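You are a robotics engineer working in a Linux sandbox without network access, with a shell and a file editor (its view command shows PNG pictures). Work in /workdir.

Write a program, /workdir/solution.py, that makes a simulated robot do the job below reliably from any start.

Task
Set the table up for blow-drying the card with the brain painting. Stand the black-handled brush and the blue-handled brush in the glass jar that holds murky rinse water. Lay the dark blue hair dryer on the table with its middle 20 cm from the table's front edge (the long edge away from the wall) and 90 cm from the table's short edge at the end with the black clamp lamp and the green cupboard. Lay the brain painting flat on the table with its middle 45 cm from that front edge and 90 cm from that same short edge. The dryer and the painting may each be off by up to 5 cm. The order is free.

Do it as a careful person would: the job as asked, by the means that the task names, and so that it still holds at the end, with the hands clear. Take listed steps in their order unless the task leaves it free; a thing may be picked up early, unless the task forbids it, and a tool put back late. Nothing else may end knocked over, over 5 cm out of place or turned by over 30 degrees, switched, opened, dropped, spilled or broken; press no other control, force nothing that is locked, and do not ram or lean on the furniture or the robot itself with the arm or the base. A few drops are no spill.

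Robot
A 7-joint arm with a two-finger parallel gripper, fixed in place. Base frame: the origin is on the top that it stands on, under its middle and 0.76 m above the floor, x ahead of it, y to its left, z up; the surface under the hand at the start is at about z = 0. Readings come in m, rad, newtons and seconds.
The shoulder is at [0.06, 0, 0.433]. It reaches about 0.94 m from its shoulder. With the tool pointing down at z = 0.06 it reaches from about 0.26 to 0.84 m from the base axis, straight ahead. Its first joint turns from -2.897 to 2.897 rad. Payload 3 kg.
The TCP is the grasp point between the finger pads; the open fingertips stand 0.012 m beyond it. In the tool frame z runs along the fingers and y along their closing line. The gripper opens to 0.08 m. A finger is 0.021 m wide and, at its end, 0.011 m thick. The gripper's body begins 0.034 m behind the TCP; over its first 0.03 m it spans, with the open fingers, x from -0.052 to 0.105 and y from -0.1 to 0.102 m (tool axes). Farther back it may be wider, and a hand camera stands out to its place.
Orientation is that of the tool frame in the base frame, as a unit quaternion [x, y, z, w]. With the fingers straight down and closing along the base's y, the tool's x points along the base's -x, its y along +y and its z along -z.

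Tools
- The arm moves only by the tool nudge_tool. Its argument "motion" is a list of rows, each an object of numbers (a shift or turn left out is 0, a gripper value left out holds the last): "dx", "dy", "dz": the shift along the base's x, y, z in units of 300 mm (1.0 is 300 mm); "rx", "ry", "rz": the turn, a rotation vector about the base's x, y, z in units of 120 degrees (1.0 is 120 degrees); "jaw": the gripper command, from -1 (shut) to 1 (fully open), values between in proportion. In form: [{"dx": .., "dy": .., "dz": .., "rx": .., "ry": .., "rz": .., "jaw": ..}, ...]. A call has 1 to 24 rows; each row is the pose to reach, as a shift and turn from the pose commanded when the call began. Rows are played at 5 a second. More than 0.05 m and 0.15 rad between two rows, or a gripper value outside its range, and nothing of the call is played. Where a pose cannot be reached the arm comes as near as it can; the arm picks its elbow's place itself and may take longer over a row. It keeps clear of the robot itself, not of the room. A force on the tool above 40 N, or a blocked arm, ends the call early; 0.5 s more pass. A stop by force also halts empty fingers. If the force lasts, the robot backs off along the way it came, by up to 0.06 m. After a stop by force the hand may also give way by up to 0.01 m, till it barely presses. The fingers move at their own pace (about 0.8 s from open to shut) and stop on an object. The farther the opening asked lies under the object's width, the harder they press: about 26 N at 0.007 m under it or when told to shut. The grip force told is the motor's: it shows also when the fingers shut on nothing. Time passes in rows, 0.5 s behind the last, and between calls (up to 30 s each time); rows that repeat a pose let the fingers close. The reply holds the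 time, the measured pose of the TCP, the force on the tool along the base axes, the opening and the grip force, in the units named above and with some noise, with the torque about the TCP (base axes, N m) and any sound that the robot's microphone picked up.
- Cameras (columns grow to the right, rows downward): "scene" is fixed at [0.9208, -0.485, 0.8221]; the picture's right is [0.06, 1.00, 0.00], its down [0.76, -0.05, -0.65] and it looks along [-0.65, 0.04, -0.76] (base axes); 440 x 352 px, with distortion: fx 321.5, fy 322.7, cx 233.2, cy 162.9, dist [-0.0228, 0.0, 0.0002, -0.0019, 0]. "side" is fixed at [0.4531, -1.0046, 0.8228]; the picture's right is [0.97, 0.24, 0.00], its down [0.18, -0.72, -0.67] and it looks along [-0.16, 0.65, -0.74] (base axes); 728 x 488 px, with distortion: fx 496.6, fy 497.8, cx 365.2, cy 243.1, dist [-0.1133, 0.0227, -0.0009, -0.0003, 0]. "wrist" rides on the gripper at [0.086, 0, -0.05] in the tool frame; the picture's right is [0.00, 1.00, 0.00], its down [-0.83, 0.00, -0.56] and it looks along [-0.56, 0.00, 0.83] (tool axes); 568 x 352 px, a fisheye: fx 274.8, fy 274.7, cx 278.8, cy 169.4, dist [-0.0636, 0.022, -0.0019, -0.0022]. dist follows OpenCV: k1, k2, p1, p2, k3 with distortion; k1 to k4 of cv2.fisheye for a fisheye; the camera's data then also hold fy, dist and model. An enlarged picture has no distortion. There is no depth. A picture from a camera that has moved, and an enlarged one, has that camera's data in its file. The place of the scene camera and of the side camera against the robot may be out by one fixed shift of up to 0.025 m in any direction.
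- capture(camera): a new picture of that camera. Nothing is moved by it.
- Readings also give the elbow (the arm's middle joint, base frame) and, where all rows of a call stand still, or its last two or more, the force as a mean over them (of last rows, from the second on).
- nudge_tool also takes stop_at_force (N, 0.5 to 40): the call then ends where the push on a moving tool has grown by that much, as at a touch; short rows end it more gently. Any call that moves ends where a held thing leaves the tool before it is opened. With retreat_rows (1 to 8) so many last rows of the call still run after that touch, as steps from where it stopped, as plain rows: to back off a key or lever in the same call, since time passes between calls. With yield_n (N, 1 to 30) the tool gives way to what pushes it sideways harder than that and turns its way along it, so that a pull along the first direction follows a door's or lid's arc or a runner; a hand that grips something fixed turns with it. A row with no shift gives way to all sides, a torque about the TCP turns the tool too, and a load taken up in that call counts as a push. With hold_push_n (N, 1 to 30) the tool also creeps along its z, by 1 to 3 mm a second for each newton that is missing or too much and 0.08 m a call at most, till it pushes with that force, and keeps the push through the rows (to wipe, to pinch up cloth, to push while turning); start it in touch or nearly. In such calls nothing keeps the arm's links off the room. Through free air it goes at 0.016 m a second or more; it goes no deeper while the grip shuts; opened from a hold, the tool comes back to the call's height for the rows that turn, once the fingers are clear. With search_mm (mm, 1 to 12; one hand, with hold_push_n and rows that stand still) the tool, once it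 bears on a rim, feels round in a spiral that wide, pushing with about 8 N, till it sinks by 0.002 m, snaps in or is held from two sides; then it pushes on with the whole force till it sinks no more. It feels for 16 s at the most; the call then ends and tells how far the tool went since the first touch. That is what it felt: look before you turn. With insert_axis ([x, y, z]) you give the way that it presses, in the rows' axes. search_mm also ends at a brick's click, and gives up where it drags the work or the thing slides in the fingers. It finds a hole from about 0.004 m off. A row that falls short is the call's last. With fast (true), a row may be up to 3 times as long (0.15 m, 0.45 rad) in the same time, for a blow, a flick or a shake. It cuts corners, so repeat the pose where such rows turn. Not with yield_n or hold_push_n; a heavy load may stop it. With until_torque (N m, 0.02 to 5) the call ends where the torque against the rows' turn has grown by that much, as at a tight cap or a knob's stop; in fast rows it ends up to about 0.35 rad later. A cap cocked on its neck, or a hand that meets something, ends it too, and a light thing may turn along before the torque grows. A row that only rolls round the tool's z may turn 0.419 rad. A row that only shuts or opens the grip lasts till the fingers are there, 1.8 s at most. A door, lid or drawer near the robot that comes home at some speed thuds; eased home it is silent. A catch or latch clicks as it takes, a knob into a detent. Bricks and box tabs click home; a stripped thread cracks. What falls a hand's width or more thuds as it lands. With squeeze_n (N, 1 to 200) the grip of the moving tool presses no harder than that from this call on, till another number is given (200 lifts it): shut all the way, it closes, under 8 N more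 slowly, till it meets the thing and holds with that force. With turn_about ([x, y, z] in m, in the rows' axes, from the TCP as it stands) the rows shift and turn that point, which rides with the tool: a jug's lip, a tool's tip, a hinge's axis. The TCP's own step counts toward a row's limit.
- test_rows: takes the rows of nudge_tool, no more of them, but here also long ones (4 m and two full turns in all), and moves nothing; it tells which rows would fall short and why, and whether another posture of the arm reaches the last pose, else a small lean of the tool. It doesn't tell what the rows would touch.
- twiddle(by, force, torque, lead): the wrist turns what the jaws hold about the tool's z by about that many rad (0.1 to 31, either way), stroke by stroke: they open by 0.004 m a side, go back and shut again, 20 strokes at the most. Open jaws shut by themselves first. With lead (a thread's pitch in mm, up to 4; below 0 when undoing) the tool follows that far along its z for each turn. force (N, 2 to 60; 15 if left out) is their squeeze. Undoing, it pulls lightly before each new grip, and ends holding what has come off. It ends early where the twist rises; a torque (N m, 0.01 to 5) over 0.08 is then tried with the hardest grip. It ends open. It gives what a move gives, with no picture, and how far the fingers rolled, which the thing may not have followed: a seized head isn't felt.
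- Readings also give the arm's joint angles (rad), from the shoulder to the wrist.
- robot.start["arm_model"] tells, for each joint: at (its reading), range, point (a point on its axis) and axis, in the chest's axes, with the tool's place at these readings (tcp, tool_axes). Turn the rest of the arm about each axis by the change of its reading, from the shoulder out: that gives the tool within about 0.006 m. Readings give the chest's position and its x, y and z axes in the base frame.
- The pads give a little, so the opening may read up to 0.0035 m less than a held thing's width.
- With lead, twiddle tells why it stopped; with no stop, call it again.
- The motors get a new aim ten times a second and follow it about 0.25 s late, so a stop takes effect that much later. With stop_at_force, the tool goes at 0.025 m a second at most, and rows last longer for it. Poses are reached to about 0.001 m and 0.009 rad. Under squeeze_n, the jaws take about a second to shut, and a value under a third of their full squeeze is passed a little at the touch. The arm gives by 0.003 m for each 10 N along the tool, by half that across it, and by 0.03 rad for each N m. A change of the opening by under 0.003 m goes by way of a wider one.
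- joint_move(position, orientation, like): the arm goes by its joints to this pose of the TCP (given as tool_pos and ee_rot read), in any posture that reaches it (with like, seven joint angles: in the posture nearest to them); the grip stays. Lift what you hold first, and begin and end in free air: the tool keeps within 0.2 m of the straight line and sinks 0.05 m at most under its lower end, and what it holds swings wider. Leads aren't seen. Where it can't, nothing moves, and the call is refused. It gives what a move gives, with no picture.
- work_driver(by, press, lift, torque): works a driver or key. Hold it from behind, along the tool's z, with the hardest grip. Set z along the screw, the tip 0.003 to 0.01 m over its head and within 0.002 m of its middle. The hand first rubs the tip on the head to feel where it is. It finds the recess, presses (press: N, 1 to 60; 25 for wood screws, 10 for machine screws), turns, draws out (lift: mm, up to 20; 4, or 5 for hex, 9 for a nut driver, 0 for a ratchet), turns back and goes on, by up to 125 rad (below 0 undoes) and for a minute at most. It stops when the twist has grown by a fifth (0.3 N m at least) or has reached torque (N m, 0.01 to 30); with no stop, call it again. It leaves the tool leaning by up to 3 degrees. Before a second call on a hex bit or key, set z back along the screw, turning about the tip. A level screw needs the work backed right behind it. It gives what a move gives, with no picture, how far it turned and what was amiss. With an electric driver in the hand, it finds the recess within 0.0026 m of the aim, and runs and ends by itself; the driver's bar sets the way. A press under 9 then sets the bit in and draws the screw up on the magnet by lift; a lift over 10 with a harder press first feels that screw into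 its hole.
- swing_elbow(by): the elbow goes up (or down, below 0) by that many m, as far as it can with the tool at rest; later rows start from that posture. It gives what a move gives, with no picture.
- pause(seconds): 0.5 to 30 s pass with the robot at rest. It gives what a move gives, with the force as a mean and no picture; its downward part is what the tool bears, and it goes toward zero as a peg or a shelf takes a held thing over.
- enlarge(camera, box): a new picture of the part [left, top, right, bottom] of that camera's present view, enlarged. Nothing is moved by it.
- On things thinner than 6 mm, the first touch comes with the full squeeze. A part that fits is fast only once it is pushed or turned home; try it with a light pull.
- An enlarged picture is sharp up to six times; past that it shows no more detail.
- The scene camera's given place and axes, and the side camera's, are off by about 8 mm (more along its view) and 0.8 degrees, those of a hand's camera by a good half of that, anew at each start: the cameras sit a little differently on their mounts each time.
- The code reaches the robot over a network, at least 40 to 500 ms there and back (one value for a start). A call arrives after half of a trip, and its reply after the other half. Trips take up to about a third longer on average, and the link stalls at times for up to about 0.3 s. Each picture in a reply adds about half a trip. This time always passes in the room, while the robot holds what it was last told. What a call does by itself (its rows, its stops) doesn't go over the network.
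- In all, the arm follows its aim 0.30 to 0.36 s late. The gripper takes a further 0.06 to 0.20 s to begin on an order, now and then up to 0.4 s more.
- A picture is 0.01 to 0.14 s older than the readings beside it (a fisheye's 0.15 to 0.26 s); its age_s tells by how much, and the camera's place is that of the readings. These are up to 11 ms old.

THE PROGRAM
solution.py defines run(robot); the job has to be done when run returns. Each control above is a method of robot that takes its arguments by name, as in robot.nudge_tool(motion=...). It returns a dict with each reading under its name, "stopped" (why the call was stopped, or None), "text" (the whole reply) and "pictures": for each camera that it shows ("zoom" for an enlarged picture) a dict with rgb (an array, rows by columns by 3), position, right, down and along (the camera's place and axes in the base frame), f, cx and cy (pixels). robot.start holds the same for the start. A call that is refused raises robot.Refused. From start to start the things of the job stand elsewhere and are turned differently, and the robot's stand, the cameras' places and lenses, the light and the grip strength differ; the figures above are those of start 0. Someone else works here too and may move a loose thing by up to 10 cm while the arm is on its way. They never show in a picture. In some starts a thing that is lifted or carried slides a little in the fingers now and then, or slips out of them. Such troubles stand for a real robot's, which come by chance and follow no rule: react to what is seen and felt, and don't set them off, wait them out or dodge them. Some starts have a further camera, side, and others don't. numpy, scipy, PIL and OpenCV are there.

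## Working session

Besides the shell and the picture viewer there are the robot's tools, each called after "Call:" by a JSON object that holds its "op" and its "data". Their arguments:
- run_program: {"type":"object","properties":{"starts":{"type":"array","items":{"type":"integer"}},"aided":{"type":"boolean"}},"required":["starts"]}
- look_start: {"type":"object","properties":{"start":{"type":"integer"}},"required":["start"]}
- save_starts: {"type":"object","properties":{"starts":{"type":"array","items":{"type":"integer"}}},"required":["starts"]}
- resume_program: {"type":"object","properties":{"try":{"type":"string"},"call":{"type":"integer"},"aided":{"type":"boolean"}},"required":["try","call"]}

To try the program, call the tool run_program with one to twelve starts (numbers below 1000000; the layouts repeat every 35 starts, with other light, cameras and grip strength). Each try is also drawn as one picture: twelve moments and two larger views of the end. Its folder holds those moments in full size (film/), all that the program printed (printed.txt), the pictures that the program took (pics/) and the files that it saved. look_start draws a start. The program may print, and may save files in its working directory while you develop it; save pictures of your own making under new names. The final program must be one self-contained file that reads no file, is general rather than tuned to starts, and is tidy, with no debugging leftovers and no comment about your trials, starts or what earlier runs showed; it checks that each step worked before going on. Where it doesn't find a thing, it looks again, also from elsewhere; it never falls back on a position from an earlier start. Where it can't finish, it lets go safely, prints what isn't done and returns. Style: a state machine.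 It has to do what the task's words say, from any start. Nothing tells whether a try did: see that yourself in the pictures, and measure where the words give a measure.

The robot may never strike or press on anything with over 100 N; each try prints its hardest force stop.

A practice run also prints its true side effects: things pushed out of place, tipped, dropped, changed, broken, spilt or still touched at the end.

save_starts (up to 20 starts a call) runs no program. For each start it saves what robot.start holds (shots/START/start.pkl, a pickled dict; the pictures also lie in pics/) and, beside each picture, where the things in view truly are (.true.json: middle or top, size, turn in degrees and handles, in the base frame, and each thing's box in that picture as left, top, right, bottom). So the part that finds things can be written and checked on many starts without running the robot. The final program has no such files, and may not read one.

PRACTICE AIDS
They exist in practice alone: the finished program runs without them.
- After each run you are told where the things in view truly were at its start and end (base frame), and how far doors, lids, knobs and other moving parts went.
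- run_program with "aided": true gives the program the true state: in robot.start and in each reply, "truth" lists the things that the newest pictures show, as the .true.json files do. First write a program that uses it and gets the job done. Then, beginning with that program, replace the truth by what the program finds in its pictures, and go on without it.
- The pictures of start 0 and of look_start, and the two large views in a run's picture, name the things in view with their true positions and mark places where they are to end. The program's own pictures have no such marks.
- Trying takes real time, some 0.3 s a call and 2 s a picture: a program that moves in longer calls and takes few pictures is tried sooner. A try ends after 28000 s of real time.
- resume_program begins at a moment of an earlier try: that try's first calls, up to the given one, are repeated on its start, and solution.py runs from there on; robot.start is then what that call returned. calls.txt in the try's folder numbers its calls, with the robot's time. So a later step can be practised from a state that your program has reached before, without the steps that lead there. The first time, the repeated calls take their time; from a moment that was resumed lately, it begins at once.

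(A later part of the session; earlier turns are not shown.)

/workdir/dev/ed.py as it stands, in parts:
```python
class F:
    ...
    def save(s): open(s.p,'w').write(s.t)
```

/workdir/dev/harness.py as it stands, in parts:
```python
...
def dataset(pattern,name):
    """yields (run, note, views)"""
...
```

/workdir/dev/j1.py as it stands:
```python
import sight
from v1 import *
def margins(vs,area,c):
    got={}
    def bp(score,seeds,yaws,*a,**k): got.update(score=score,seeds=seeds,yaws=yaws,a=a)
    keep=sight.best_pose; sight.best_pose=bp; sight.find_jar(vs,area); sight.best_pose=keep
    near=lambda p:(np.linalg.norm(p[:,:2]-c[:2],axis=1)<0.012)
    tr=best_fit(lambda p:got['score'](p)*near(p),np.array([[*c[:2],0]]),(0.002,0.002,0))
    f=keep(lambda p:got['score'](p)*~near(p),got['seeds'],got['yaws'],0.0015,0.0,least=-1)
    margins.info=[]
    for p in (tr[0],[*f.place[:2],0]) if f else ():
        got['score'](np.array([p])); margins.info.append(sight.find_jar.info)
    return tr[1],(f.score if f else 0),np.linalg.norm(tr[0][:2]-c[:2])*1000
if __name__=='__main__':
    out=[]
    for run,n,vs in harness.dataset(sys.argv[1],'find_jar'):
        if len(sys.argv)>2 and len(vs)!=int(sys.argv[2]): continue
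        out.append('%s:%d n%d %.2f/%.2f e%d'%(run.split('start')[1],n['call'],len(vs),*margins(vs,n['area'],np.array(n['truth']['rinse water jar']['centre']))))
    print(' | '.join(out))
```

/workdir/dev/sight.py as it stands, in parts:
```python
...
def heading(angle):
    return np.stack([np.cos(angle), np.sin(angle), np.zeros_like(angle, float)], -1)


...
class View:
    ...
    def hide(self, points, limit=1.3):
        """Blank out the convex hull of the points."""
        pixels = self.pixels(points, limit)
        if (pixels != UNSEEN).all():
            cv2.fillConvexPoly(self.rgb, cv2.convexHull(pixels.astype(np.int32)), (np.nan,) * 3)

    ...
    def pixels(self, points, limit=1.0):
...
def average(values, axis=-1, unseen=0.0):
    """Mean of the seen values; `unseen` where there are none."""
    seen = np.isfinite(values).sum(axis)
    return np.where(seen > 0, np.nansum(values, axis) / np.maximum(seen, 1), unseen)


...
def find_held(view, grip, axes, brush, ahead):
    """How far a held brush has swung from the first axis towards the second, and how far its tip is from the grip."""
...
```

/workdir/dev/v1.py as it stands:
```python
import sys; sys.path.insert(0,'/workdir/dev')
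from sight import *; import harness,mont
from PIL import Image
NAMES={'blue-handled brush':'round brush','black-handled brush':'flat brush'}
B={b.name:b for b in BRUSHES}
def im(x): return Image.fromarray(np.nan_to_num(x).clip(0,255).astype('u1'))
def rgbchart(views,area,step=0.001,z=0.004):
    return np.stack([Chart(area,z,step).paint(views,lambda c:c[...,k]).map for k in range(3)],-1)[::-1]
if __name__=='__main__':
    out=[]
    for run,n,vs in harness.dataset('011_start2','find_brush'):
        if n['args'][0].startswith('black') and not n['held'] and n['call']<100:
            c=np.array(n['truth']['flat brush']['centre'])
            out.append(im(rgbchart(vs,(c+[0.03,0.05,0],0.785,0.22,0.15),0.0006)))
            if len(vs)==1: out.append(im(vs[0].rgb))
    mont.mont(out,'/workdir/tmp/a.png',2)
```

```bash
cd /workdir; sed -n 470,945p dev/job.py
```

```text
        return costs[best], shifts[best]

    def brush_fetch(self, brush):
        """Pinch the thick of the handle and draw the brush to where a pen grip, the path's last pose, can take it."""
        seen = self.scene.lying[brush]
        draw_costs, draws = self.brush_draws(brush)
        if not len(draws):
            return None
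        draw, flip, tilt, roll, along = choices = combinations(
            range(len(draws)), (0, 1), np.radians([0, -10, 10, -20, 20]), np.radians([0, -10, 10, -14, 14, -18, 18]),
            (0.0, -0.015, 0.03, -0.045, brush.butt + 0.04))
        shifts = draws[draw.astype(int)]
        rotations, pen = tool(seen.yaw, tilt, flip, roll), tool(seen.yaw, 0.0, flip)
        grasps = pinching(seen.place + along[:, None] * heading(seen.yaw), rotations, FETCH_OPENINGS[0])
        track = np.linspace(grasps, grasps + shifts, 3)
        costs = (draw_costs[draw.astype(int)] + 2 * np.abs(tilt) + np.abs(roll) * (8 + 400 * np.abs(along))
                 + 15 * np.abs(along) + 3 * (np.abs(roll) > PINCH_ROLL) + self.snagging(grasps, rotations, FETCH_OPENINGS[0]))
        positions = [looking_over(grasps, rotations), grasps + 0.13 * UP, *track, track[-1] + 0.13 * UP,
                     pinching(seen.place + (brush.butt + 0.045) * heading(seen.yaw) + shifts, pen, BRUSH_OPENING)]
        return self.best_path(choices, costs, positions, [rotations] * 6 + [pen], BRUSH_OPENING, self.scene.obstacles())

    def insertion(self, hold, camera):
        """Above the jar, down into it and away, with the held brush side-on to the scene camera and in its sight."""
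        scene, jar = self.scene, self.scene.jar.place
        yaw, lean, aside, depth = choices = combinations(
            CIRCLE, np.radians([15, 5, 25]), (0.0, -0.013, 0.013), (0.018, 0.035, 0.05))
        rotations = tool(yaw, np.arcsin(hold.direction[2]) + lean - np.pi / 2, hold.direction[0] > 0)
        above = jar + aside[:, None] * heading(yaw + np.pi / 2) + 0.135 * UP - rotations @ hold.tip
        inside = above + 0.045 * np.tan(lean)[:, None] * heading(yaw) + (depth - 0.135)[:, None] * UP
        away = inside - 0.09 * rotations[:, :, 2]
        crowding = np.min([gap(placed(hold.spheres(), position, rotations), scene.standing_spheres())
                           for position in np.linspace(above, inside, 6)], 0)
        sight = np.vstack([spheres(spot, spot + 0.3 * unit(camera - spot), 0.0, 12)
                           for spot in jar + np.outer((0.1, 0.16, 0.22), UP)])
        side_on = np.abs(heading(yaw + np.pi / 2) @ unit((camera - jar) * FLAT))
        others = [scene.table.point(DRYER_GOAL), *(seen.place for seen in (scene.dryer, *scene.lying.values()) if seen)]
        overhang = cdist(jar - 0.07 * heading(yaw), others).min(1)
        costs = (3 * np.abs(lean - np.radians(15)) + 20 * np.abs(aside) + 40 * depth + 2 * ramp(crowding, 0.004, -0.006)
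                 + 3 * ramp(hand_gap(above, rotations, HAND, sight), 0.035, 0.0) + 2 * ramp(side_on, 0.75, 0.2)
                 + ramp(overhang, 0.25, 0.1))
        return self.best_path(choices, costs, [above, (above + inside) / 2, inside, away, away + 0.05 * UP],
                              [rotations] * 5, BRUSH_OPENING, scene.obstacles())

    def dryer_grasps(self):
        """Grips on the barrel's waist, as deep as the palm allows: their costs, positions and rotations."""
        seen = self.scene.dryer
        flip, tilt, roll = combinations((0, 1), np.radians([15, 8, 0]), np.radians([0, -12, 12, -24, 24, -34, 34]))
        rotations = tool(seen.yaw, tilt, flip, roll)
        waist = np.tile(seen.place + about_z(seen.yaw) @ DRYER_GRIP, (len(flip), 1))
        back = 0.001 - hand_gap(waist, rotations, HAND, self.scene.dryer_spheres())
        positions = waist - back[:, None] * rotations[:, :, 2]
        fit = (back < 0.007) & (hand_height(positions, rotations, hand_boxes(OPEN)) > 0.003)
        return (3 * np.abs(roll) - tilt)[fit], positions[fit], rotations[fit]

    def dryer_carries(self, hindered, turning):
        """Ways to carry the dryer to its goal, or else aside from the grasps it hinders: costs, and poses along each.

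        Turning points the handle, and with it the cord, away from the card's goal.
        """
        scene, table, seen = self.scene, self.scene.table, self.scene.dryer
        shape = dryer_shape(seen.side)
        spots = [DRYER_GOAL]
        if hindered:
            spots += list(combinations(np.arange(0.6, 1.11, 0.07), np.arange(0.12, 0.45, 0.07), [0.0]).T)
        present = wrap(seen.yaw - table.yaw - seen.side * np.radians(81))
        spot, handle, lift = combinations(
            range(len(spots)), np.radians(np.arange(-180, 46, 15)) if turning else [present], (0.05, 0.13, 0.22))
        turn = handle - present
        end = table.point(np.array(spots)[spot.astype(int)]) - about_z(seen.yaw + turn) @ (seen.side * DRYER_MIDDLE)
        start, end = seen.place + about_z(seen.yaw) @ DRYER_GRIP * FLAT, end + about_z(seen.yaw + turn) @ DRYER_GRIP * FLAT
        outward = start - self.kinematics.pivots[0] * FLAT
        drawn = start - np.clip(np.linalg.norm(outward) - EASY_REACH, 0.0, 0.06) * unit(outward)
        track = [np.tile(start, (len(end), 1)), *(np.linspace(drawn, end, 7) + lift[:, None] * UP), end]
        turns = np.outer(turn, [0.0, *np.linspace(0, 1, 7), 1.0])
        places = np.stack(track, 1) - about_z(seen.yaw + turns) @ DRYER_GRIP * FLAT
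        bodies = placed(shape, places, about_z(seen.yaw + turns))
        across = table.local(bodies[:, -1, :, :3])[..., 1]
        room = gap(bodies, np.vstack([scene.jar_spheres(), scene.standing_spheres()]))
        free = (room[:, 1:].min(1) > np.minimum(0.03, room[:, 0] - 0.005)) & (across.min(1) > 0.05) & (across.max(1) < 0.5)
        free &= gap(bodies[:, -1], scene.flat_spheres()) > 0
        for grasp in hindered:
            free &= hand_gap(grasp.positions[-1], grasp.rotations[-1], hand_boxes(OPEN), bodies[:, -1]) > 0.04
        costs = (1.2 * (np.abs(handle) - 0.4).clip(0) + 0.3 * np.abs(turn) + 25 * lift + 4 * (spot > 0)
                 + 3 * np.linalg.norm(end - start, axis=1))
        return costs[free], places[free], turns[free]

    def dryer_move(self, hindered, turning):
        """Down to the grip, up and in from the edge of the arm's reach, across, down and away."""
        grasp_costs, grasps, grasp_rotations = self.dryer_grasps()
        carry_costs, places, turns = self.dryer_carries(hindered, turning)
        if not len(grasp_costs) or not len(carry_costs):
            return None
        grasp, carry = choices = combinations(range(len(grasp_costs)), np.argsort(carry_costs)[:150]).astype(int)
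        rotations = list((about_z(turns[carry]) @ grasp_rotations[grasp, None]).swapaxes(0, 1))
        offsets = about_z(turns[carry]) @ (grasps[grasp] - self.scene.dryer.place)[:, None, :, None]
        positions = list((places[carry] + offsets[..., 0]).swapaxes(0, 1))
        hover, away = (positions[k] - 0.16 * rotations[k][:, :, 2] for k in (0, -1))
        return self.best_path(choices, grasp_costs[grasp] + carry_costs[carry], [hover, *positions, away],
                              [rotations[0], *rotations, rotations[-1]], OPEN, self.scene.obstacles(with_dryer=False))

    def card_slide(self):
        """Down onto two opposite corners of the card, across to its goal and up."""
        seen = self.scene.card
        corner, off = choices = combinations(np.radians([45, 135, 225, 315]), np.radians([0, -12, 12]))
        yaw = seen.yaw + corner + off
        start, end = (np.tile(place + 0.014 * UP, (len(yaw), 1)) for place in (seen.place, self.scene.table.point(CARD_GOAL)))
        costs = 5 * np.abs(off) + self.snagging(start, tool(yaw), OPEN)
        positions = [start + 0.14 * UP, *np.linspace(start, end, 4), end + 0.14 * UP]
        return self.best_path(choices, costs, positions, [tool(yaw)] * 6, OPEN, self.scene.obstacles())


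class State(Enum):
    FIND_TABLE = auto()
    SURVEY = auto()
    CHOOSE = auto()
    FETCH_BRUSH = auto()
    GRASP_BRUSH = auto()
    STAND_BRUSH = auto()
    GRASP_DRYER = auto()
    LAY_DRYER = auto()
    SLIDE_CARD = auto()
    RECOVER = auto()
    FINISH = auto()


TABLE_VIEWS = ((0.52, -0.14, 0), (0.52, -0.32, 90), (0.3, -0.4, -90), (0.1, -0.42, -135), (-0.05, -0.42, -90))
SURVEY_SPOTS = (((0.53, 0.15), (0.8, 0.12), (1.05, 0.2), (0.9, 0.46), (0.62, 0.45)),
                ((0.36, 0.12), (0.67, 0.2), (0.93, 0.12), (1.15, 0.4), (0.86, 0.34), (0.76, 0.56), (0.48, 0.4)))
TOLERANCE, LAST_TOLERANCE = 0.025, 0.045
MOST_FAILURES, MOST_CHOICES, MOST_IDLE_SURVEYS = 12, 40, 3


class Job:
    """One method for each state; each returns the next state or raises Failure."""

    def __init__(self, robot):
        self.robot = robot
        self.arm = Arm(robot)
        self.eyes = Eyes(robot, self.arm)
        self.scene = Scene()
        self.planner = Planner(Kinematics(robot.start), self.arm, self.scene)
        self.direction = self.path = self.brush = self.hold = None
        self.table_shots = []
        self.carrying_dryer = False
        self.failures = self.choices = self.idle_surveys = self.dryer_lays = 0

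    def travel(self, path):
        """Go through free air to the start of a path."""
        if path is None:
            raise Failure("the arm finds no pose for the next step")
        postures = self.planner.route(path.joints, self.hold.spheres() if self.hold else NOTHING)
        if len(postures):
            for position, rotation, joints in zip(*self.planner.kinematics.forward(postures)[:2], postures):
                self.arm.swing(position, rotation, joints)
        self.arm.swing(path.positions[0], path.rotations[0], path.joints)

    def face(self, spot, distance=0.37, yaws=CIRCLE, slant=0.0):
        """Point the wrist camera at a spot; False if it cannot be."""
        path = self.planner.viewpoint(spot, distance, yaws, slant)
        if path:
            self.travel(path)
        return bool(path)

    def look_for(self, find, near):
        """Look down on a place and find a thing around it."""
        return find([self.eyes.wrist(), self.eyes.wrist(zoom=True)], (near, 0.0, 0.28, 0.28)) if self.face(near) else None

    def hover(self, known, find, symmetry=1, rough=False):
        """Look at a thing from the start of its path and trim the path to it; False if it has been moved.

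        The view of a large thing from there is rough: it only tells whether to look again from above.
        """
        def turn(seen):
            return wrap(symmetry * (seen.yaw - known.yaw)) / symmetry

        def unmoved(seen, slack=0.01):
            return seen and np.linalg.norm(seen.place - known.place) < slack and abs(turn(seen)) < 0.12

        self.travel(self.path)
        seen = find([self.eyes.wrist()], (known.place, 0.0, 0.24, 0.24))
        if rough and unmoved(seen, 0.02):
            seen = known
        if not unmoved(seen):
            seen = self.look_for(find, known.place)
            if not seen:
                raise Failure("a thing is no longer where it was seen")
            if not unmoved(seen):
                known.place, known.yaw, known.side = seen.place, seen.yaw, seen.side
                return False
            self.travel(self.path)
        self.path.positions = seen.place + (self.path.positions - known.place) @ about_z(turn(seen)).T
        self.path.rotations = about_z(turn(seen)) @ self.path.rotations
        known.place, known.yaw = seen.place, seen.yaw
        self.idle_surveys = 0
        return True

    def inspect_jar(self):
        """Look at the jar from three sides to see which brushes stand in it."""
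        scene, views, yaws = self.scene, [], CIRCLE
        while len(views) < 3 and self.face(scene.jar.place + 0.1 * UP, 0.3, yaws, np.radians(20)):
            views.append(self.eyes.wrist(zoom=True))
            yaws = yaws[np.abs(wrap(yaws - np.arctan2(*(scene.jar.place - views[-1].place)[1::-1]))) > np.radians(70)]
        if len(views) < 2:
            raise Failure("the jar cannot be looked at")
        scene.jar = find_jar(views, (scene.jar.place, 0.0, 0.16, 0.16)) or scene.jar
        found = {brush: find_standing(views, scene.jar.place, brush) for brush in BRUSHES if brush not in scene.lying}
        scene.standing = {brush: ends for brush, ends in found.items() if ends is not None}

    def head_for_table(self):
        """Find roughly where the table runs, and bring the hand over it, away from the lamps."""
        pictures = self.robot.start["pictures"]
        self.direction = table_direction([View(pictures["scene"]), View(pictures["wrist"])])
        if self.direction is None:
            self.arm.move(self.arm.position, about_z(np.radians(50)) @ self.arm.rotation)
            self.direction = table_direction([View(pictures["scene"]), self.eyes.wrist()])
        if self.direction is None:
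            raise Failure("the hair dryer is not in sight")
        radius = np.linalg.norm(self.arm.position * FLAT)
        if wrap(np.arctan2(*self.arm.position[1::-1]) - self.direction) > np.radians(-10):
            self.arm.move(radius * heading(self.direction - np.radians(10)) + self.arm.position[2] * UP)

    def find_table(self):
        """Calibrate the cameras on the table's stains, and find its front edge and the short edge by the robot."""
        if self.direction is None:
            self.head_for_table()
        ahead = about_z(self.direction)
        for x, y, yaw in TABLE_VIEWS:
            spot = ahead @ [x, y, 0] + min(self.failures, 2) * self.planner.random.uniform(-0.04, 0.04, 3) * FLAT
            if self.face(spot, 0.45, self.direction + np.radians([yaw, yaw - 15, yaw + 15])):
                self.table_shots.append(self.eyes.shoot())
        self.eyes.wrist_error = np.zeros(6)
        error = camera_error([self.eyes.develop(shot) for shot in self.table_shots], ahead @ [0.4, -0.2, 0])
        if error is None:
            raise Failure("the wrist camera's views of the table do not agree")
        self.eyes.wrist_error = error
        views = [self.eyes.develop(shot) for shot in self.table_shots]
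        front = find_edge(views, (ahead @ [0.35, -0.42, 0], self.direction, 0.35, 0.25), np.radians(span(25, 0.5)))
        if not front:
            raise Failure("the table's front edge is not in sight")
        along, across = heading(front.yaw), heading(front.yaw + np.pi / 2)
        foot = (front.place @ across) * across
        for back, inward, yaw in ((0.15, 0.05, 180), (0.1, 0.1, 135)):
            if self.face(foot - back * along + inward * across, 0.42, front.yaw + np.radians([yaw, yaw + 20]), 0.3):
                views.append(self.eyes.wrist())
        short = find_edge(views, (foot - 0.25 * along + 0.1 * across, front.yaw - np.pi / 2, 0.09, 0.3), np.zeros(1))
        if not short:
            raise Failure("the table's short edge is not in sight")
        self.scene.table = Table(foot + (short.place @ along) * along, front.yaw)
        error = camera_error([self.eyes.overview()], self.scene.table.point([0.7, 0.25, 0]), views)
        if error is not None:
            self.eyes.scene_error = error
        return State.SURVEY

    def survey(self):
        """Look the table over and find everything anew; repeated surveys look from other places."""
        scene, wide, close = self.scene, [], []
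        for spot in SURVEY_SPOTS[self.idle_surveys % 2]:
            if self.face(scene.table.point([*spot, 0])):
                wide.append(self.eyes.wrist())
                close.append(self.eyes.wrist(zoom=True))
        area = (scene.table.point([0.78, 0.35, 0]), scene.table.yaw, 0.52, 0.37)
        scene.dryer, scene.card, scene.jar = (find(wide + close, area) for find in (find_dryer, find_card, find_jar))
        if scene.dryer:
            scene.dryer = self.look_for(find_dryer, scene.dryer.place) or scene.dryer
        if scene.jar:
            self.inspect_jar()
        for view in close:
            view.hide_spheres(np.vstack([scene.dryer_spheres(), scene.standing_spheres()]))
        before_palette = (scene.table.point([0.78, 0.3, 0]), scene.table.yaw, 0.52, 0.33)
        found = {brush: find_brush(close, before_palette, brush) for brush in BRUSHES if brush not in scene.standing}
        scene.lying = {brush: seen for brush, seen in found.items() if seen}
        cord = np.pad(find_cord(close, area), ((0, 0), (0, 1)))
        scene.cord = cord[gap(cord[:, None], scene.lying_spheres(scene.lying, 0.012)) > 0]
        self.idle_surveys += 1
        return State.CHOOSE

    def choose(self):
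        """The brushes come first, as the dryer might cover them; the card comes last, as the cord might drag it."""
        scene, planner = self.scene, self.planner
        self.choices += 1
        if not scene.remaining(TOLERANCE):
            return State.FINISH if self.idle_surveys else State.SURVEY
        if self.choices > MOST_CHOICES:
            return State.FINISH
        if not (scene.jar and scene.dryer) and self.idle_surveys < 2:
            return State.SURVEY
        lying = list(scene.lying) if scene.jar else []
        for plan, state, brushes in ((planner.brush_grasp, State.GRASP_BRUSH, itertools.filterfalse(scene.touches_cord, lying)),
                                     (planner.brush_fetch, State.FETCH_BRUSH, lying),
                                     (planner.brush_grasp, State.GRASP_BRUSH, filter(scene.touches_cord, lying))):
            for self.brush in brushes:
                self.path = plan(self.brush)
                if self.path:
                    return state
        if len(scene.lying) + len(scene.standing) < len(BRUSHES) and self.idle_surveys < 2:
            return State.SURVEY
        hindered = list(filter(None, (planner.brush_grasp(brush, with_dryer=False) for brush in lying)))
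        if scene.dryer and (hindered or not scene.dryer_is_placed(TOLERANCE)):
            sprung_back = self.dryer_lays >= 2 and scene.dryer_is_placed(0.12) and not hindered
            self.path = planner.dryer_move(hindered, turning=not sprung_back)
            if self.path:
                return State.GRASP_DRYER
        if scene.card and not scene.card_is_placed(TOLERANCE):
            self.path = planner.card_slide()
            if self.path:
                return State.SLIDE_CARD
        return State.SURVEY if self.idle_surveys < MOST_IDLE_SURVEYS else State.FINISH

    def fetch_brush(self):
        """Draw a brush along the table, out from under the cord or into reach; a grip that leans far only cages it."""
        arm, path, seen = self.arm, self.path, self.scene.lying[self.brush]
        if not self.hover(seen, partial(find_brush, brush=self.brush)):
            return State.CHOOSE
        _, _, _, roll, along = path.choice
        arm.move(path.positions[1], path.rotations[1])
        for opening in FETCH_OPENINGS:
            arm.grip(opening)
            arm.touch_down(pinching(seen.place + along * heading(seen.yaw), arm.rotation, opening))
        pinched = abs(roll) < PINCH_ROLL
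        if pinched:
            arm.grip(0.003)
        arm.move(arm.position + (0.004 if pinched else 0.001) * UP)
        arm.move(arm.position + path.positions[4] - path.positions[2], step=0.008)
        arm.grip(FETCH_OPENINGS[1])
        arm.move(path.positions[5], step=0.015)
        arm.grip(OPEN)
        self.survey()
        if np.linalg.norm(self.scene.lying.get(self.brush, seen).place - seen.place) < 0.015:
            raise Failure(f"the {self.brush.name} has not come along")
        return State.CHOOSE

    def grasp_brush(self):
        arm, brush, path, seen = self.arm, self.brush, self.path, self.scene.lying[self.brush]
        if not self.hover(seen, partial(find_brush, brush=brush)):
            return State.CHOOSE
        arm.move(path.positions[1], path.rotations[1])
        arm.grip(BRUSH_OPENING)
        arm.touch_down(path.positions[-1])
        arm.grip(0.0)
        if not 0.0015 < arm.opening < 0.009:
            raise Failure(f"the fingers have not closed on the {brush.name}")
        _, _, skew, reach = path.choice
        self.hold = Hold(brush, brush.length - reach, heading(seen.yaw + skew) @ arm.rotation)
        del self.scene.lying[brush]
        arm.move(path.positions[1], step=0.02)
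        return State.STAND_BRUSH

    def watch_jar(self):
        """The scene camera's view of the jar and the hand, and where the jar is in it if it has been moved."""
        known = self.scene.jar.place
        view = self.eyes.scene(known + (self.arm.position[2] / 2) * UP, 0.2)
        seen = find_jar([view], (known, 0.0, 0.16, 0.16), doubt=0.35)
        return view, seen if seen and np.linalg.norm(seen.place - known) > 0.008 else None

    def lined_up(self):
        """Check that the jar and the held brush are as planned; note it where they are not."""
        arm, hold, scene = self.arm, self.hold, self.scene
        view, moved = self.watch_jar()
        if moved:
            scene.standing = {brush: ends + moved.place - scene.jar.place for brush, ends in scene.standing.items()}
            scene.jar = moved
        axes = np.array([hold.direction, np.cross([0.0, 1.0, 0.0], hold.direction)])
        swing, ahead = find_held(view, arm.position + arm.rotation @ PINCH, axes @ arm.rotation.T, hold.brush, hold.ahead)
        slid = abs(swing) > 0.07 or abs(ahead - hold.ahead) > 0.012
        if slid:
            self.hold = Hold(hold.brush, ahead, heading(swing)[:2] @ axes)
        return not (moved or slid)

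    def stand_brush(self):
        arm, brush = self.arm, self.brush
        for tries_left in reversed(range(5)):
            path = self.planner.insertion(self.hold, self.eyes.overview().place)
            self.travel(path)
            if arm.opening < 0.0015:
                raise Failure(f"the {brush.name} has slipped out")
            if self.lined_up():
                arm.feel(path.positions[2], 3, 0.02)
                if not (tries_left and self.watch_jar()[1]):
                    break
                arm.move(path.positions[0], step=0.015)
        else:
            raise Failure(f"the {brush.name} cannot be lined up with the jar")
        arm.grip(BRUSH_OPENING)
        self.hold = None
        arm.move(path.positions[3], step=0.015)
        arm.move(path.positions[4])
        arm.grip(OPEN)
        self.inspect_jar()
        if brush not in self.scene.standing:
            raise Failure(f"the {brush.name} is not seen standing in the jar")
        return State.CHOOSE

    def grasp_dryer(self):
        arm, path = self.arm, self.path
        if not self.hover(self.scene.dryer, find_dryer, rough=True):
            return State.CHOOSE
        arm.move(path.positions[0], path.rotations[0])
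        arm.feel(path.positions[1], 5, 0.008)
        arm.grip(0.0)
        if not 0.05 < arm.opening < 0.075:
            raise Failure("the fingers have not closed on the dryer's waist")
        self.carrying_dryer = True
        arm.move(path.positions[2], step=0.012)
        return State.LAY_DRYER

    def lay_dryer(self):
        arm, path = self.arm, self.path
        for position, rotation in zip(path.positions[4:-2:2], path.rotations[4:-2:2]):
            arm.move(position, rotation, step=0.02)
        self.set_dryer_down()
        arm.move(path.positions[-1])
        self.dryer_lays += 1
        return State.SURVEY

    def set_dryer_down(self):
        self.arm.feel(self.arm.position * FLAT + (self.path.positions[1, 2] - 0.003) * UP, 7, 0.04)
        self.arm.grip(OPEN)
        self.carrying_dryer = False

    def slide_card(self):
        arm, path, goal = self.arm, self.path, self.scene.table.point(CARD_GOAL)
        if not self.hover(self.scene.card, find_card, symmetry=4):
            return State.CHOOSE
        arm.move(path.positions[0], path.rotations[0])
        arm.touch_down(path.positions[1])
        arm.move(goal + arm.position[2] * UP, step=0.008, hold_push_n=5)
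        arm.move(arm.position + 0.14 * UP)
        self.scene.card = find_card([self.eyes.wrist()], (goal, 0.0, 0.24, 0.24))
        if not self.scene.card_is_placed(TOLERANCE):
            raise Failure("the card has not come along to its place")
        return State.CHOOSE

    def let_go(self):
        """Set down what the hand holds, and lift the open hand clear."""
        arm = self.arm
        try:
            if self.carrying_dryer and arm.opening > 0.02:
                self.set_dryer_down()
            elif self.hold and arm.opening > 0.0015:
                self.travel(self.path)
                arm.move(self.path.positions[1])
                arm.feel(self.path.positions[-1], 4, 0.02)
        finally:
            self.hold, self.carrying_dryer = None, False
            arm.grip(BRUSH_OPENING if arm.opening < BRUSH_OPENING + 0.005 else OPEN)
            if arm.position[2] < 0.2:
                arm.play(arm.position - 0.08 * arm.rotation[:, 2], arm.rotation, 0.015)
                arm.play(arm.position * FLAT + 0.26 * UP, arm.rotation, 0.02)
            arm.grip(OPEN)

    def recover(self):
        self.let_go()
        if self.failures >= MOST_FAILURES:
            return State.FINISH
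        return State.SURVEY if self.scene.table else State.FIND_TABLE

    def step(self, state):
        try:
            return getattr(self, state.name.lower())()
        except (Failure, self.robot.Refused) as failure:
            print(f"{state.name}: {failure}")
            self.failures += 1
            self.planner.variety = min(0.4 * self.failures, 1.5)
            return State.RECOVER if self.failures <= MOST_FAILURES + 1 else State.FINISH


def run(robot):
    job = Job(robot)
    state = State.FIND_TABLE
    while state is not State.FINISH:
        state = job.step(state)
    remaining = job.scene.remaining(LAST_TOLERANCE)
    print("Not done: " + "; ".join(remaining) if remaining else "Done.")
```

```bash
cd /workdir; cat dev/h2.py; cat dev/harness.py; cat dev/chk.py; cat dev/ed.py
```

```text
import sight,job,time
from j1 import *
out=[];ims=[]
for pat in sys.argv[1:]:
 for k,(run,n,vs) in enumerate(harness.dataset(pat,'hold')):
    v=vs[0]; p,R=n['hand']; name,tip,d=n['hold']; b=B[name]
    for box in np.concatenate([job.HAND,(job.FINGER+[0,.0025,0])*[1,np.sign((v.place-p)@R[:,1]),1]]): v.hide(p+np.array(list(itertools.product(*box.T)))@R.T)
    fits=[]; bf=sight.best_fit
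    def g(f,*a):
        r=bf(f,*a); r2=bf(lambda t:f(t)-(np.abs(t[:,0]-r[0][0])<0.25),*a); fits.append((r,r2[1])); return r
    sight.best_fit=g
    pinch=np.array([0,0,0.009]); ahead=np.linalg.norm(tip-pinch); ax=np.array([d,np.cross([0,1,0],d)]); t0=time.time()
    r=find_held(v,p+R@pinch,ax@R.T,b,ahead)
    sight.best_fit=bf; (x,sc),sc2=fits[0]
    d2=heading(r[0])[:2]@ax; mid=pinch+(r[1]-b.length/2)*d2
    err=((n['truth'][NAMES[name]]['centre']-p)@R-mid)*1000
    out.append((sc,sc2,np.degrees(x[0]),1000*x[2],np.linalg.norm(err)))
    if sc<0.4 or sc2>0.2 or abs(x[0])>0.06 or abs(x[2])>0.007 or np.linalg.norm(err)>8:
        print(run[4:],n['call'],'swing %.0f off %.1f slide %.0f score %.2f/%.2f'%(np.degrees(x[0]),x[1]*1000,x[2]*1000,sc,sc2),'err',np.round(err))
print(len(out),np.round(np.percentile(out,[0,10,50,90,100],axis=0).T,2),time.time()-t0)
"""development only: records replies, logs states and truth"""
import pickle, time, numpy as np, cv2, traceback
class Rec:
    def __init__(s,robot):
        s._r=robot; s.start=robot.start; s.Refused=robot.Refused; s.calls=[]; s.tag=''; s.truth={}; s.clock=0; s.notes=[]; s.pics={}
        s.note(robot.start)
    def note(s,rep):
        for t in rep.get('truth') or []: s.truth[t['name']]=t
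        s.clock=rep.get('clock',s.clock)
    def __getattr__(s,name):
        f=getattr(s._r,name)
        def call(**kw):
            try: rep=f(**kw)
            except s.Refused as e:
                s.calls.append(dict(name=name,kw=kw,refused=str(e),tag=s.tag)); raise
            s.note(rep); r=dict(rep)
            r['pictures']={k:dict(p,rgb=cv2.imencode('.png',p['rgb'])[1]) for k,p in (rep.get('pictures') or {}).items()}
            for k,p in (rep.get('pictures') or {}).items(): s.pics[id(p)]=(len(s.calls),k,p)
            s.calls.append(dict(name=name,kw=kw,rep=r,tag=s.tag))
            if rep.get('stopped'): s.log('   stop:',rep['stopped'][11:62],rep.get('tool_pos'),rep.get('force'))
            if name=='nudge_tool' and 'jaw' in kw['motion'][0]: s.log('   grip %.2f -> %.4f'%(kw['motion'][0]['jaw'],rep['opening']))
            return rep
        return call
    def log(s,*a): print('[%3d %5.0f]'%(len(s.calls),s.clock),*a,file=s.file,flush=True)
class Replay:
    class Refused(Exception): pass
    class End(BaseException): pass
        d=pickle.load(open(path,'rb')); s.start=d['start']; s._calls=d['calls']; s.i=0
    def __getattr__(s,name):
        def call(**kw):
            if s.i>=len(s._calls) or s._calls[s.i]['name']!=name: raise s.End(s.i,name)
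            c=s._calls[s.i]; s.i+=1
            if 'refused' in c: raise s.Refused(c['refused'])
            return decode(c['rep'])
        return call
def decode(rep):
    return dict(rep,pictures={k:dict(p,rgb=cv2.imdecode(p['rgb'],1)) for k,p in rep['pictures'].items()})
def wrap(G,logname='log.txt',save=True):
    inner=G['run']
    def run(robot):
        np.set_printoptions(precision=3,suppress=True,linewidth=170)
        rec=Rec(robot); rec.file=open(logname,'w'); jobs=[]; t0=time.time()
        fits=[]; bf=G['best_fit']
        def best_fit(*a):
            r=bf(*a); fits.append(r[1]); return r
        G['best_fit']=best_fit
        names={'blue-handled brush':'round brush','black-handled brush':'flat brush'}
        def hook(name):
            f=G[name]
            def g(views,area,*a,**k):
                fits.clear(); t=time.time(); r=f(views,area,*a,**k); err=''; a=(*a,*k.values())
                T=rec.truth; hd=G['heading']
                plain=lambda x:x.name if hasattr(x,'blue') else x
                rec.notes.append(dict(name=name,tag=rec.tag,call=len(rec.calls),area=area,args=[plain(x) for x in a],truth=dict(T),hand=(jobs[0].arm.position,jobs[0].arm.rotation),held=jobs[0].hold is not None,
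                    views=[(rec.pics[id(v.lens)][:2],v.place,v.axes,cv2.imencode('.png',np.isnan(v.rgb[...,0]).astype('u1'))[1]) for v in views if id(v.lens) in rec.pics]))
                if r is not None and name in('find_jar','find_card'):
                    t_=T.get({'find_jar':'rinse water jar','find_card':'brain painting'}[name])
                    if t_: err=(r.place-t_['centre'])[:2]*1000
                if r is not None and name=='find_dryer' and 'hair dryer' in T:
                    t_=T['hair dryer']; err=np.append((r.place+G['about_z'](r.yaw)@[0,-0.071*r.side,0]-t_['centre'])[:2]*1000,np.degrees(G['wrap'](r.yaw-np.radians(t_['yaw']))))
                if r is not None and name=='find_brush' and names[a[0].name] in T and jobs[0].hold is None:
                    b=a[0]; t_=T[names[b.name]]; err=np.append((r.place+(b.tip+b.butt)/2*hd(r.yaw)-t_['centre'])[:2]*1000,np.degrees(G['wrap'](r.yaw-np.radians(t_['yaw']))))
                if r is not None and name=='find_standing' and names[a[0].name] in T:
                    err=((r[0]+r[1])/2-T[names[a[0].name]]['centre'])*1000
                if not isinstance(err,str): err='err '+str(np.round(err).astype(int))
                rec.log('  ',name,a[0].name[:5] if a and hasattr(a[0],'name') else '',len(views),'score %.2f'%max(fits,default=0),'NONE' if r is None else '',err,'%.1fs'%(time.time()-t))
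                return r
            G[name]=g
        for n in('find_jar','find_card','find_dryer','find_brush','find_standing','find_edge'): hook(n)
        Job=G['Job']; step=Job.step
        def logged(job,state):
            if not jobs: jobs.append(job)
            rec.tag=state.name; rec.log(state.name,job.brush.name if 'BRUSH' in state.name else '',job.path.choice if job.path is not None and state.name[:4] in('GRAS','SLID','FETC') else '')
            r=step(job,state)
            if state.name=='FIND_TABLE' and job.scene.table and 'work table front strip' in rec.truth:
                st=rec.truth['work table front strip']; y=np.radians(st['yaw']); R=G['about_z'](y)
                rec.log('   table err',np.round((job.scene.table.point(np.array([.9,.3,0]))-(st['top']+R@[.1,.175,0]))@R*1000)[:2],'yaw %.2f'%np.degrees(job.scene.table.yaw-y))
            return r
        Job.step=logged
        fh=G['find_held']
        def find_held(view,*args):
            job=jobs[0]; h=job.hold; a=job.arm
            rec.notes.append(dict(name='hold',call=len(rec.calls),truth=dict(rec.truth),hand=(a.position,a.rotation),hold=(h.brush.name,h.tip,h.direction),jar=job.scene.jar.place,views=[(rec.pics[id(view.lens)][:2],view.place,view.axes,None)]))
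            fits.clear(); r=fh(view,*args); t=rec.truth.get(names[h.brush.name])
            rec.log('   find_held score %.2f'%max(fits),None if max(fits)<=0.2 else 'swing %.0f slide %.0f'%(np.degrees(r[0]),1000*(r[1]-h.ahead)),'true-believed',None if not t else np.round(((t['centre']-a.position)@a.rotation-h.tip+h.brush.length/2*h.direction)*1000),'open %.4f'%a.opening)
            return r
        G['find_held']=find_held
        pr=print
        def both(*a,**k): pr(*a,**k); rec.log('PRINT',*a)
        G['print']=both
        try: inner(rec)
        except Exception:
            rec.log(traceback.format_exc()); raise
        finally:
            rec.log('END real %.0fs'%(time.time()-t0))
            if save: pickle.dump(dict(start=rec.start,calls=rec.calls,notes=rec.notes),open('rec.pkl','wb'))
    return run

def dataset(pattern,name):
    """yields (run, note, views)"""
    import glob,sight
    for f in sorted(glob.glob('/workdir/runs/'+pattern+'/rec.pkl')):
        d=pickle.load(open(f,'rb'))
        for n in d.get('notes',[]):
            if n['name']!=name: continue
            vs=[]
            for (i,k),place,axes,mask in n['views']:
                v=sight.View(decode(d['calls'][i]['rep'])['pictures'][k]); v.place,v.axes=place,axes
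                if mask is not None: v.rgb[cv2.imdecode(mask,0)>0]=np.nan
                vs.append(v)
            yield f.split('/')[-2],n,vs
# summary of a run: prints and weak detections
import sys,glob,re
for f in sorted(glob.glob('/workdir/runs/%s_*/log.txt'%sys.argv[1]),key=lambda f:int(re.findall(r'start(\d+)',f)[0])):
    t=open(f).read(); st=re.findall(r'\] ([A-Z_]+) ',t); ab={'FIND_TABLE':'T','SURVEY':'S','FETCH_BRUSH':'F','GRASP_BRUSH':'g','STAND_BRUSH':'b','GRASP_DRYER':'d','LAY_DRYER':'l','SLIDE_CARD':'c','RECOVER':'!'}
    odd=[]
    for l in t.splitlines():
        m=re.match(r'\[ *(\d+) +\d+\] +find_(\w+) +(\S*) +(\d+) score ([\d.]+) +(NONE)? *(?:err \[([^\]]*)\])?',l)
        if m:
            n,k,b,v,s,none,e=m.groups(); s=float(s); e=max(abs(float(x)) for x in e.split()) if e else 0
            if k=='standing': bad=0.1<s<0.35 or e>30
            elif k=='dryer': bad=int(v)>1 and(none or e>12)
            elif k=='edge': bad=none
            else: bad=none or e>8 or s<{'brush':0.48,'jar':0.36,'card':0.5}[k]
            if bad: odd.append('%s:%s%s%s=%.2f%s'%(n,k,b[:3],v,s,'N' if none else '/%d'%e))
        m=re.search(r'table err \[([^\]]*)\]',l)
        if m and max(abs(float(x)) for x in m[1].split())>6: odd.append(m[0])
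        if 'passed its limit' in l and 'stop:' in l or 'Traceback' in l: odd.append(l[:4]+'SPIKE/TB')
        m=re.search(r'\[ *(\d+).*find_held score ([\d.]+) (None|swing (-?\d+))',l)
        if m and (m[3]=='None' or abs(int(m[4]))>3): odd.append('%s:held %s'%(m[1],m[3]))
    print(f.split('/')[-2][4:],''.join(ab.get(s,'') for s in st),' '.join(odd))
class F:
    def __init__(s,p): s.p='/workdir/dev/'+p; s.t=open(s.p).read()
    def __call__(s,a,b,n=1):
        assert s.t.count(a)==n,(a,s.t.count(a)); s.t=s.t.replace(a,b); return s
    def between(s,a,b,new):
        i=s.t.index(a); k=s.t.index(b,i); s.t=s.t[:i]+new+s.t[k:]; return s
    def save(s): open(s.p,'w').write(s.t)
```

```bash
cd /workdir/dev; cp sight.py ../tmp/sight_v5.py; cp job.py ../tmp/job_v5.py; time python3 h2.py '01[4-8]*'
```

```text
start20 154 swing 0 off -2.1 slide 9 score 0.75/-0.07 err [-4. -0.  1.]
start3 79 swing -4 off 3.6 slide 65 score 0.55/0.05 err [ 872. -256.  272.]
start30 179 swing 0 off -0.4 slide 7 score 0.39/0.00 err [-1.  1.  1.]
start31 79 swing 2 off -2.3 slide 4 score 0.28/0.11 err [-2.  0.  2.]
start31 133 swing -23 off -8.2 slide -29 score 0.47/0.32 err [31.  0.  2.]
start5 131 swing -39 off 4.9 slide 12 score 0.51/-0.12 err [ 2. -0. -7.]
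start5 137 swing -5 off 3.8 slide 11 score 0.65/-0.10 err [ 2. -0. -5.]
start37 75 swing -0 off -5.1 slide -65 score 0.33/-0.02 err [-6. -0.  0.]
start55 84 swing -24 off 2.8 slide 6 score 0.67/0.05 err [-1.  0. -5.]
start55 87 swing -8 off 2.1 slide 5 score 0.67/0.02 err [-0.  0. -5.]
start65 83 swing 1 off -3.4 slide 11 score 0.68/-0.10 err [-11.  -0.   1.]
start65 219 swing 1 off -3.8 slide 11 score 0.74/-0.04 err [-11.   1.  -1.]
start12 138 swing 1 off -3.6 slide 10 score 0.88/-0.02 err [-6.  0.  1.]
start14 177 swing 0 off 2.8 slide 10 score 0.89/0.01 err [ 2. -0. -0.]
start15 123 swing -28 off 3.8 slide 8 score 0.71/-0.01 err [ 0. -0. -4.]
start15 129 swing -4 off 2.8 slide 10 score 0.71/-0.02 err [-1. -0. -5.]
start46 90 swing 8 off 2.4 slide -7 score 0.56/0.16 err [-5.  0.  0.]
start27 85 swing -1 off -3.0 slide 7 score 0.86/0.11 err [-3. -1. -0.]
start28 119 swing -0 off -2.8 slide 11 score 0.86/-0.13 err [-3. -0. -0.]
start33 86 swing 2 off -0.8 slide 2 score 0.38/-0.05 err [-2.  0.  1.]
start34 88 swing 1 off 4.5 slide -0 score 0.90/0.25 err [ 2. -0.  0.]
71 [[ 2.8000e-01  5.2000e-01  7.8000e-01  9.0000e-01  9.5000e-01]
 [-1.5000e-01 -1.2000e-01 -5.0000e-02  5.0000e-02  3.2000e-01]
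 [-3.8670e+01 -3.9700e+00 -1.0000e-01  9.7000e-01  8.0600e+00]
 [-6.4520e+01 -0.0000e+00  4.0000e+00  1.0000e+01  6.5480e+01]
 [ 3.2000e-01  1.1100e+00  2.5800e+00  5.7700e+00  9.4895e+02]] 0.7869875431060791
real	0m54.253s
user	0m47.411s
sys	0m6.625s
```

```bash
cd /workdir/dev; ls -d ../runs/01[4-8]*_start3 ../runs/01[4-8]*_start31; cat > h3.py <<'E'
import sight,job,time
from j1 import *
ims=[]
for arg in sys.argv[1:]:
 pat,call=arg.split(':')
 for k,(run,n,vs) in enumerate(harness.dataset(pat,'hold')):
    if n['call']!=int(call): continue
    v=vs[0]; p,R=n['hand']; name,tip,d=n['hold']; b=B[name]
    raw=v.rgb.copy()
    for box in np.concatenate([job.HAND,(job.FINGER+[0,.0025,0])*[1,np.sign((v.place-p)@R[:,1]),1]]): v.hide(p+np.array(list(itertools.product(*box.T)))@R.T)
    pinch=np.array([0,0,0.009]); ahead=np.linalg.norm(tip-pinch); ax=np.array([d,np.cross([0,1,0],d)])
    r=find_held(v,p+R@pinch,ax@R.T,b,ahead); d2=heading(r[0])[:2]@ax
    im=np.ascontiguousarray(raw.clip(0,255).astype('u1')); im2=im.copy()
    im2[np.isnan(v.rgb[...,0])]//=2
    for (dd,a,c) in ((d,ahead,(0,255,0)),(d2,r[1],(255,0,0))):
        px=v.pixels(p+(pinch+np.outer([a,a-b.length],dd))@R.T)
        cv2.line(im2,px[0].astype(int).tolist(),px[1].astype(int).tolist(),c,1)
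    ims.append(np.hstack([im,im2])); print(run,im.shape,r,ahead)
w=max(i.shape[1] for i in ims)
cv2.imwrite('/workdir/tmp/a.png',np.vstack([np.pad(i,((0,0),(0,w-i.shape[1]),(0,0))) for i in ims])[...,::-1])
E
python3 h3.py '014_start3:79' '014_start31:133'; sed -n '/\[ *6[0-9]/,/\[ *9[5-9]/p' ../runs/014_start3/log.txt | head -40
```

```text
../runs/014_start3
../runs/014_start31
014_start3 (351, 440, 3) (np.float64(-0.0693), np.float64(0.17748000000000003)) 0.11200000000000002
014_start31 (351, 440, 3) (np.float64(-0.40125000000000005), np.float64(0.094)) 0.123
[ 63    91]    find_jar  2 score 0.76  err [ 1 -1] 0.4s
[ 63    91]    find_standing blue- 2 score 0.00 NONE  1.5s
[ 63    91]    find_standing black 2 score 0.00 NONE  1.7s
[ 63    91]    find_brush blue- 5 score 0.56  err [-1 -3  0] 11.4s
[ 63    91]    find_brush black 5 score 0.55  err [ 2 -1 -1] 6.2s
[ 63    91] CHOOSE  
[ 63    91] GRASP_BRUSH blue-handled brush [1.    0.175 0.    0.056]
[ 67   108]    find_brush blue- 1 score 0.73  err [-1 -4 -2] 0.9s
[ 69   112]    grip -0.35 -> 0.0254
[ 72   122]    grip -1.00 -> 0.0053
[ 73   125] STAND_BRUSH blue-handled brush 
[ 79   135]    find_jar  1 score 0.81  err [2 0] 0.1s
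[ 79   135]    find_held score 0.99 swing -2 true-believed [ 936. -255.  289.] open 0.0051
[ 80   140]    stop: row 9: the force on the tool changed by as much as  [0.0361, -0.504, 0.1533] [0.1, -1.4, 0.4]
[ 81   142]    stop: row 3: the force on the tool changed by as much as  [0.0341, -0.5046, 0.136] [0.7, -0.8, 1.6]
[ 83   143]    find_jar  1 score 0.52  err [2 0] 0.1s
[ 84   145]    grip -0.35 -> 0.0264
[ 87   152]    grip 1.00 -> 0.0800
[ 95   163]    find_jar  2 score 0.73  err [0 0] 0.3s
```

View /workdir/tmp/a.png

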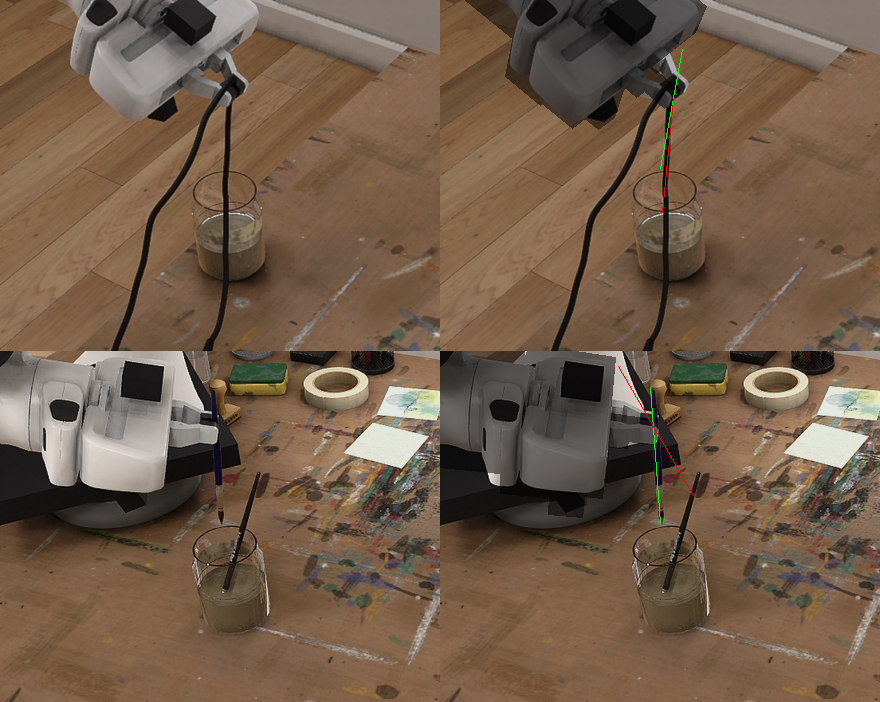

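```bash
cd /workdir/dev; python3 - <<'E'
from ed import F
F('sight.py')("return middle, average(np.array([left, right]), 0)","return middle, 0.8 * np.fmax(left, right) + 0.2 * np.fmin(left, right)").save()
E
cat s1.py; (python3 h2.py '01[4-8]*' > ../tmp/h2.txt &  python3 s1.py '01[6-8]*' > ../tmp/s1.txt; wait); cat ../tmp/h2.txt; tail -20 ../tmp/s1.txt
```

```text
# margins of find_standing
from v1 import *
import sight
bf=sight.best_fit; got=[]
def best_fit(*a):
    r=bf(*a); got.append(r[1]); return r
sight.best_fit=best_fit
res={}
for pat in sys.argv[1:]:
  for r,n,vs in harness.dataset(pat,'find_standing'):
    b=B[n['args'][0]]; t=n['truth'].get(NAMES[b.name])
    if not t: continue
    st=t['centre'][2]>0.05; other=[n['truth'].get(NAMES[o.name]) for o in BRUSHES if o is not b][0]
    if not st and not(other and other['centre'][2]>0.05): continue
    sight.find_standing(vs,n['area'],b)
    res.setdefault((b.name[:5],st),[]).append((round(float(got[-1]),2),r[4:].replace('start','s')+':%d'%n['call']))
for k,v in sorted(res.items()): print(k,len(v),sorted(v,reverse=not k[1])[:6])
start20 154 swing 0 off -2.1 slide 9 score 0.74/-0.07 err [-4. -0.  1.]
start23 161 swing 0 off -3.0 slide 9 score 0.56/-0.11 err [-4. -0.  1.]
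start3 79 swing -4 off 3.6 slide 65 score 0.55/0.03 err [ 872. -256.  272.]
start30 179 swing 0 off -0.4 slide 7 score 0.39/0.00 err [-1.  1.  1.]
start31 79 swing 2 off -2.3 slide 4 score 0.23/0.04 err [-2.  0.  2.]
start31 133 swing -15 off 0.0 slide -43 score 0.39/0.25 err [43.  0. 10.]
start5 131 swing -39 off 4.9 slide 12 score 0.50/-0.12 err [ 2. -0. -7.]
start5 137 swing -4 off 3.2 slide 12 score 0.65/-0.10 err [ 1. -0. -5.]
start37 75 swing 4 off -0.9 slide -51 score 0.28/0.09 err [-20.  -0.  -3.]
start55 84 swing -24 off 2.8 slide 6 score 0.65/0.04 err [-1.  0. -5.]
start55 87 swing -8 off 2.1 slide 5 score 0.63/-0.02 err [-0.  0. -5.]
start65 83 swing 1 off -3.4 slide 11 score 0.65/-0.10 err [-11.  -0.   1.]
start65 219 swing 1 off -3.8 slide 11 score 0.70/-0.08 err [-11.   1.  -1.]
start11 137 swing 2 off -3.6 slide 9 score 0.81/-0.07 err [-6.  1.  2.]
start12 138 swing 1 off -3.6 slide 10 score 0.85/-0.03 err [-6.  0.  1.]
start14 177 swing -0 off 2.1 slide 11 score 0.85/-0.00 err [ 3. -0.  0.]
start15 123 swing -28 off 3.8 slide 8 score 0.69/-0.01 err [ 0. -0. -4.]
start15 129 swing -3 off 3.8 slide 13 score 0.67/-0.02 err [-5. -0. -5.]
start18 88 swing -3 off 3.6 slide 9 score 0.43/0.02 err [10.  0.  3.]
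start46 90 swing 7 off 3.8 slide -8 score 0.48/-0.11 err [-5.  0.  1.]
start27 85 swing -1 off -3.0 slide 7 score 0.83/0.08 err [-3. -1. -0.]
start27 119 swing -0 off -2.4 slide 9 score 0.83/-0.02 err [-6.  0.  0.]
start28 119 swing -0 off -2.4 slide 11 score 0.85/-0.13 err [-3. -0. -0.]
start33 86 swing 2 off -0.8 slide 2 score 0.33/-0.07 err [-2.  0.  1.]
71 [[ 2.3000e-01  4.8000e-01  7.5000e-01  8.7000e-01  9.4000e-01]
 [-1.5000e-01 -1.2000e-01 -7.0000e-02  3.0000e-02  2.5000e-01]
 [-3.8670e+01 -3.3300e+00  0.0000e+00  1.4000e+00  6.5500e+00]
 [-5.1000e+01 -0.0000e+00  4.0000e+00  1.0520e+01  6.5480e+01]
 [ 3.8000e-01  1.1100e+00  2.7900e+00  7.2600e+00  9.4895e+02]] 0.7693190574645996
('black', False) 14 [(0.1, 's12:158'), (0.08, 's13:103'), (0.08, 's11:410'), (0.08, 's11:259'), (0.07, 's11:211'), (0.06, 's11:360')]
('black', True) 83 [(0.41, 's17:269'), (0.43, 's15:313'), (0.44, 's15:148'), (0.46, 's33:201'), (0.47, 's24:146'), (0.47, 's25:195')]
('blue-', True) 118 [(0.44, 's24:203'), (0.48, 's24:257'), (0.51, 's33:201'), (0.54, 's15:201'), (0.56, 's18:196'), (0.56, 's18:248')]
```

```bash
cd /workdir/dev; python3 h3.py '015_start37:75' '014_start31:79' '014_start31:133' '018_start33:86'
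```

```text
015_start37 (351, 440, 3) (np.float64(0.07320000000000002), np.float64(0.07200000000000001)) 0.123
014_start31 (351, 440, 3) (np.float64(0.0282), np.float64(0.151)) 0.147
014_start31 (351, 440, 3) (np.float64(-0.2682), np.float64(0.08)) 0.123
018_start33 (351, 440, 3) (np.float64(0.041249999999999995), np.float64(0.125)) 0.12300000000000001
```

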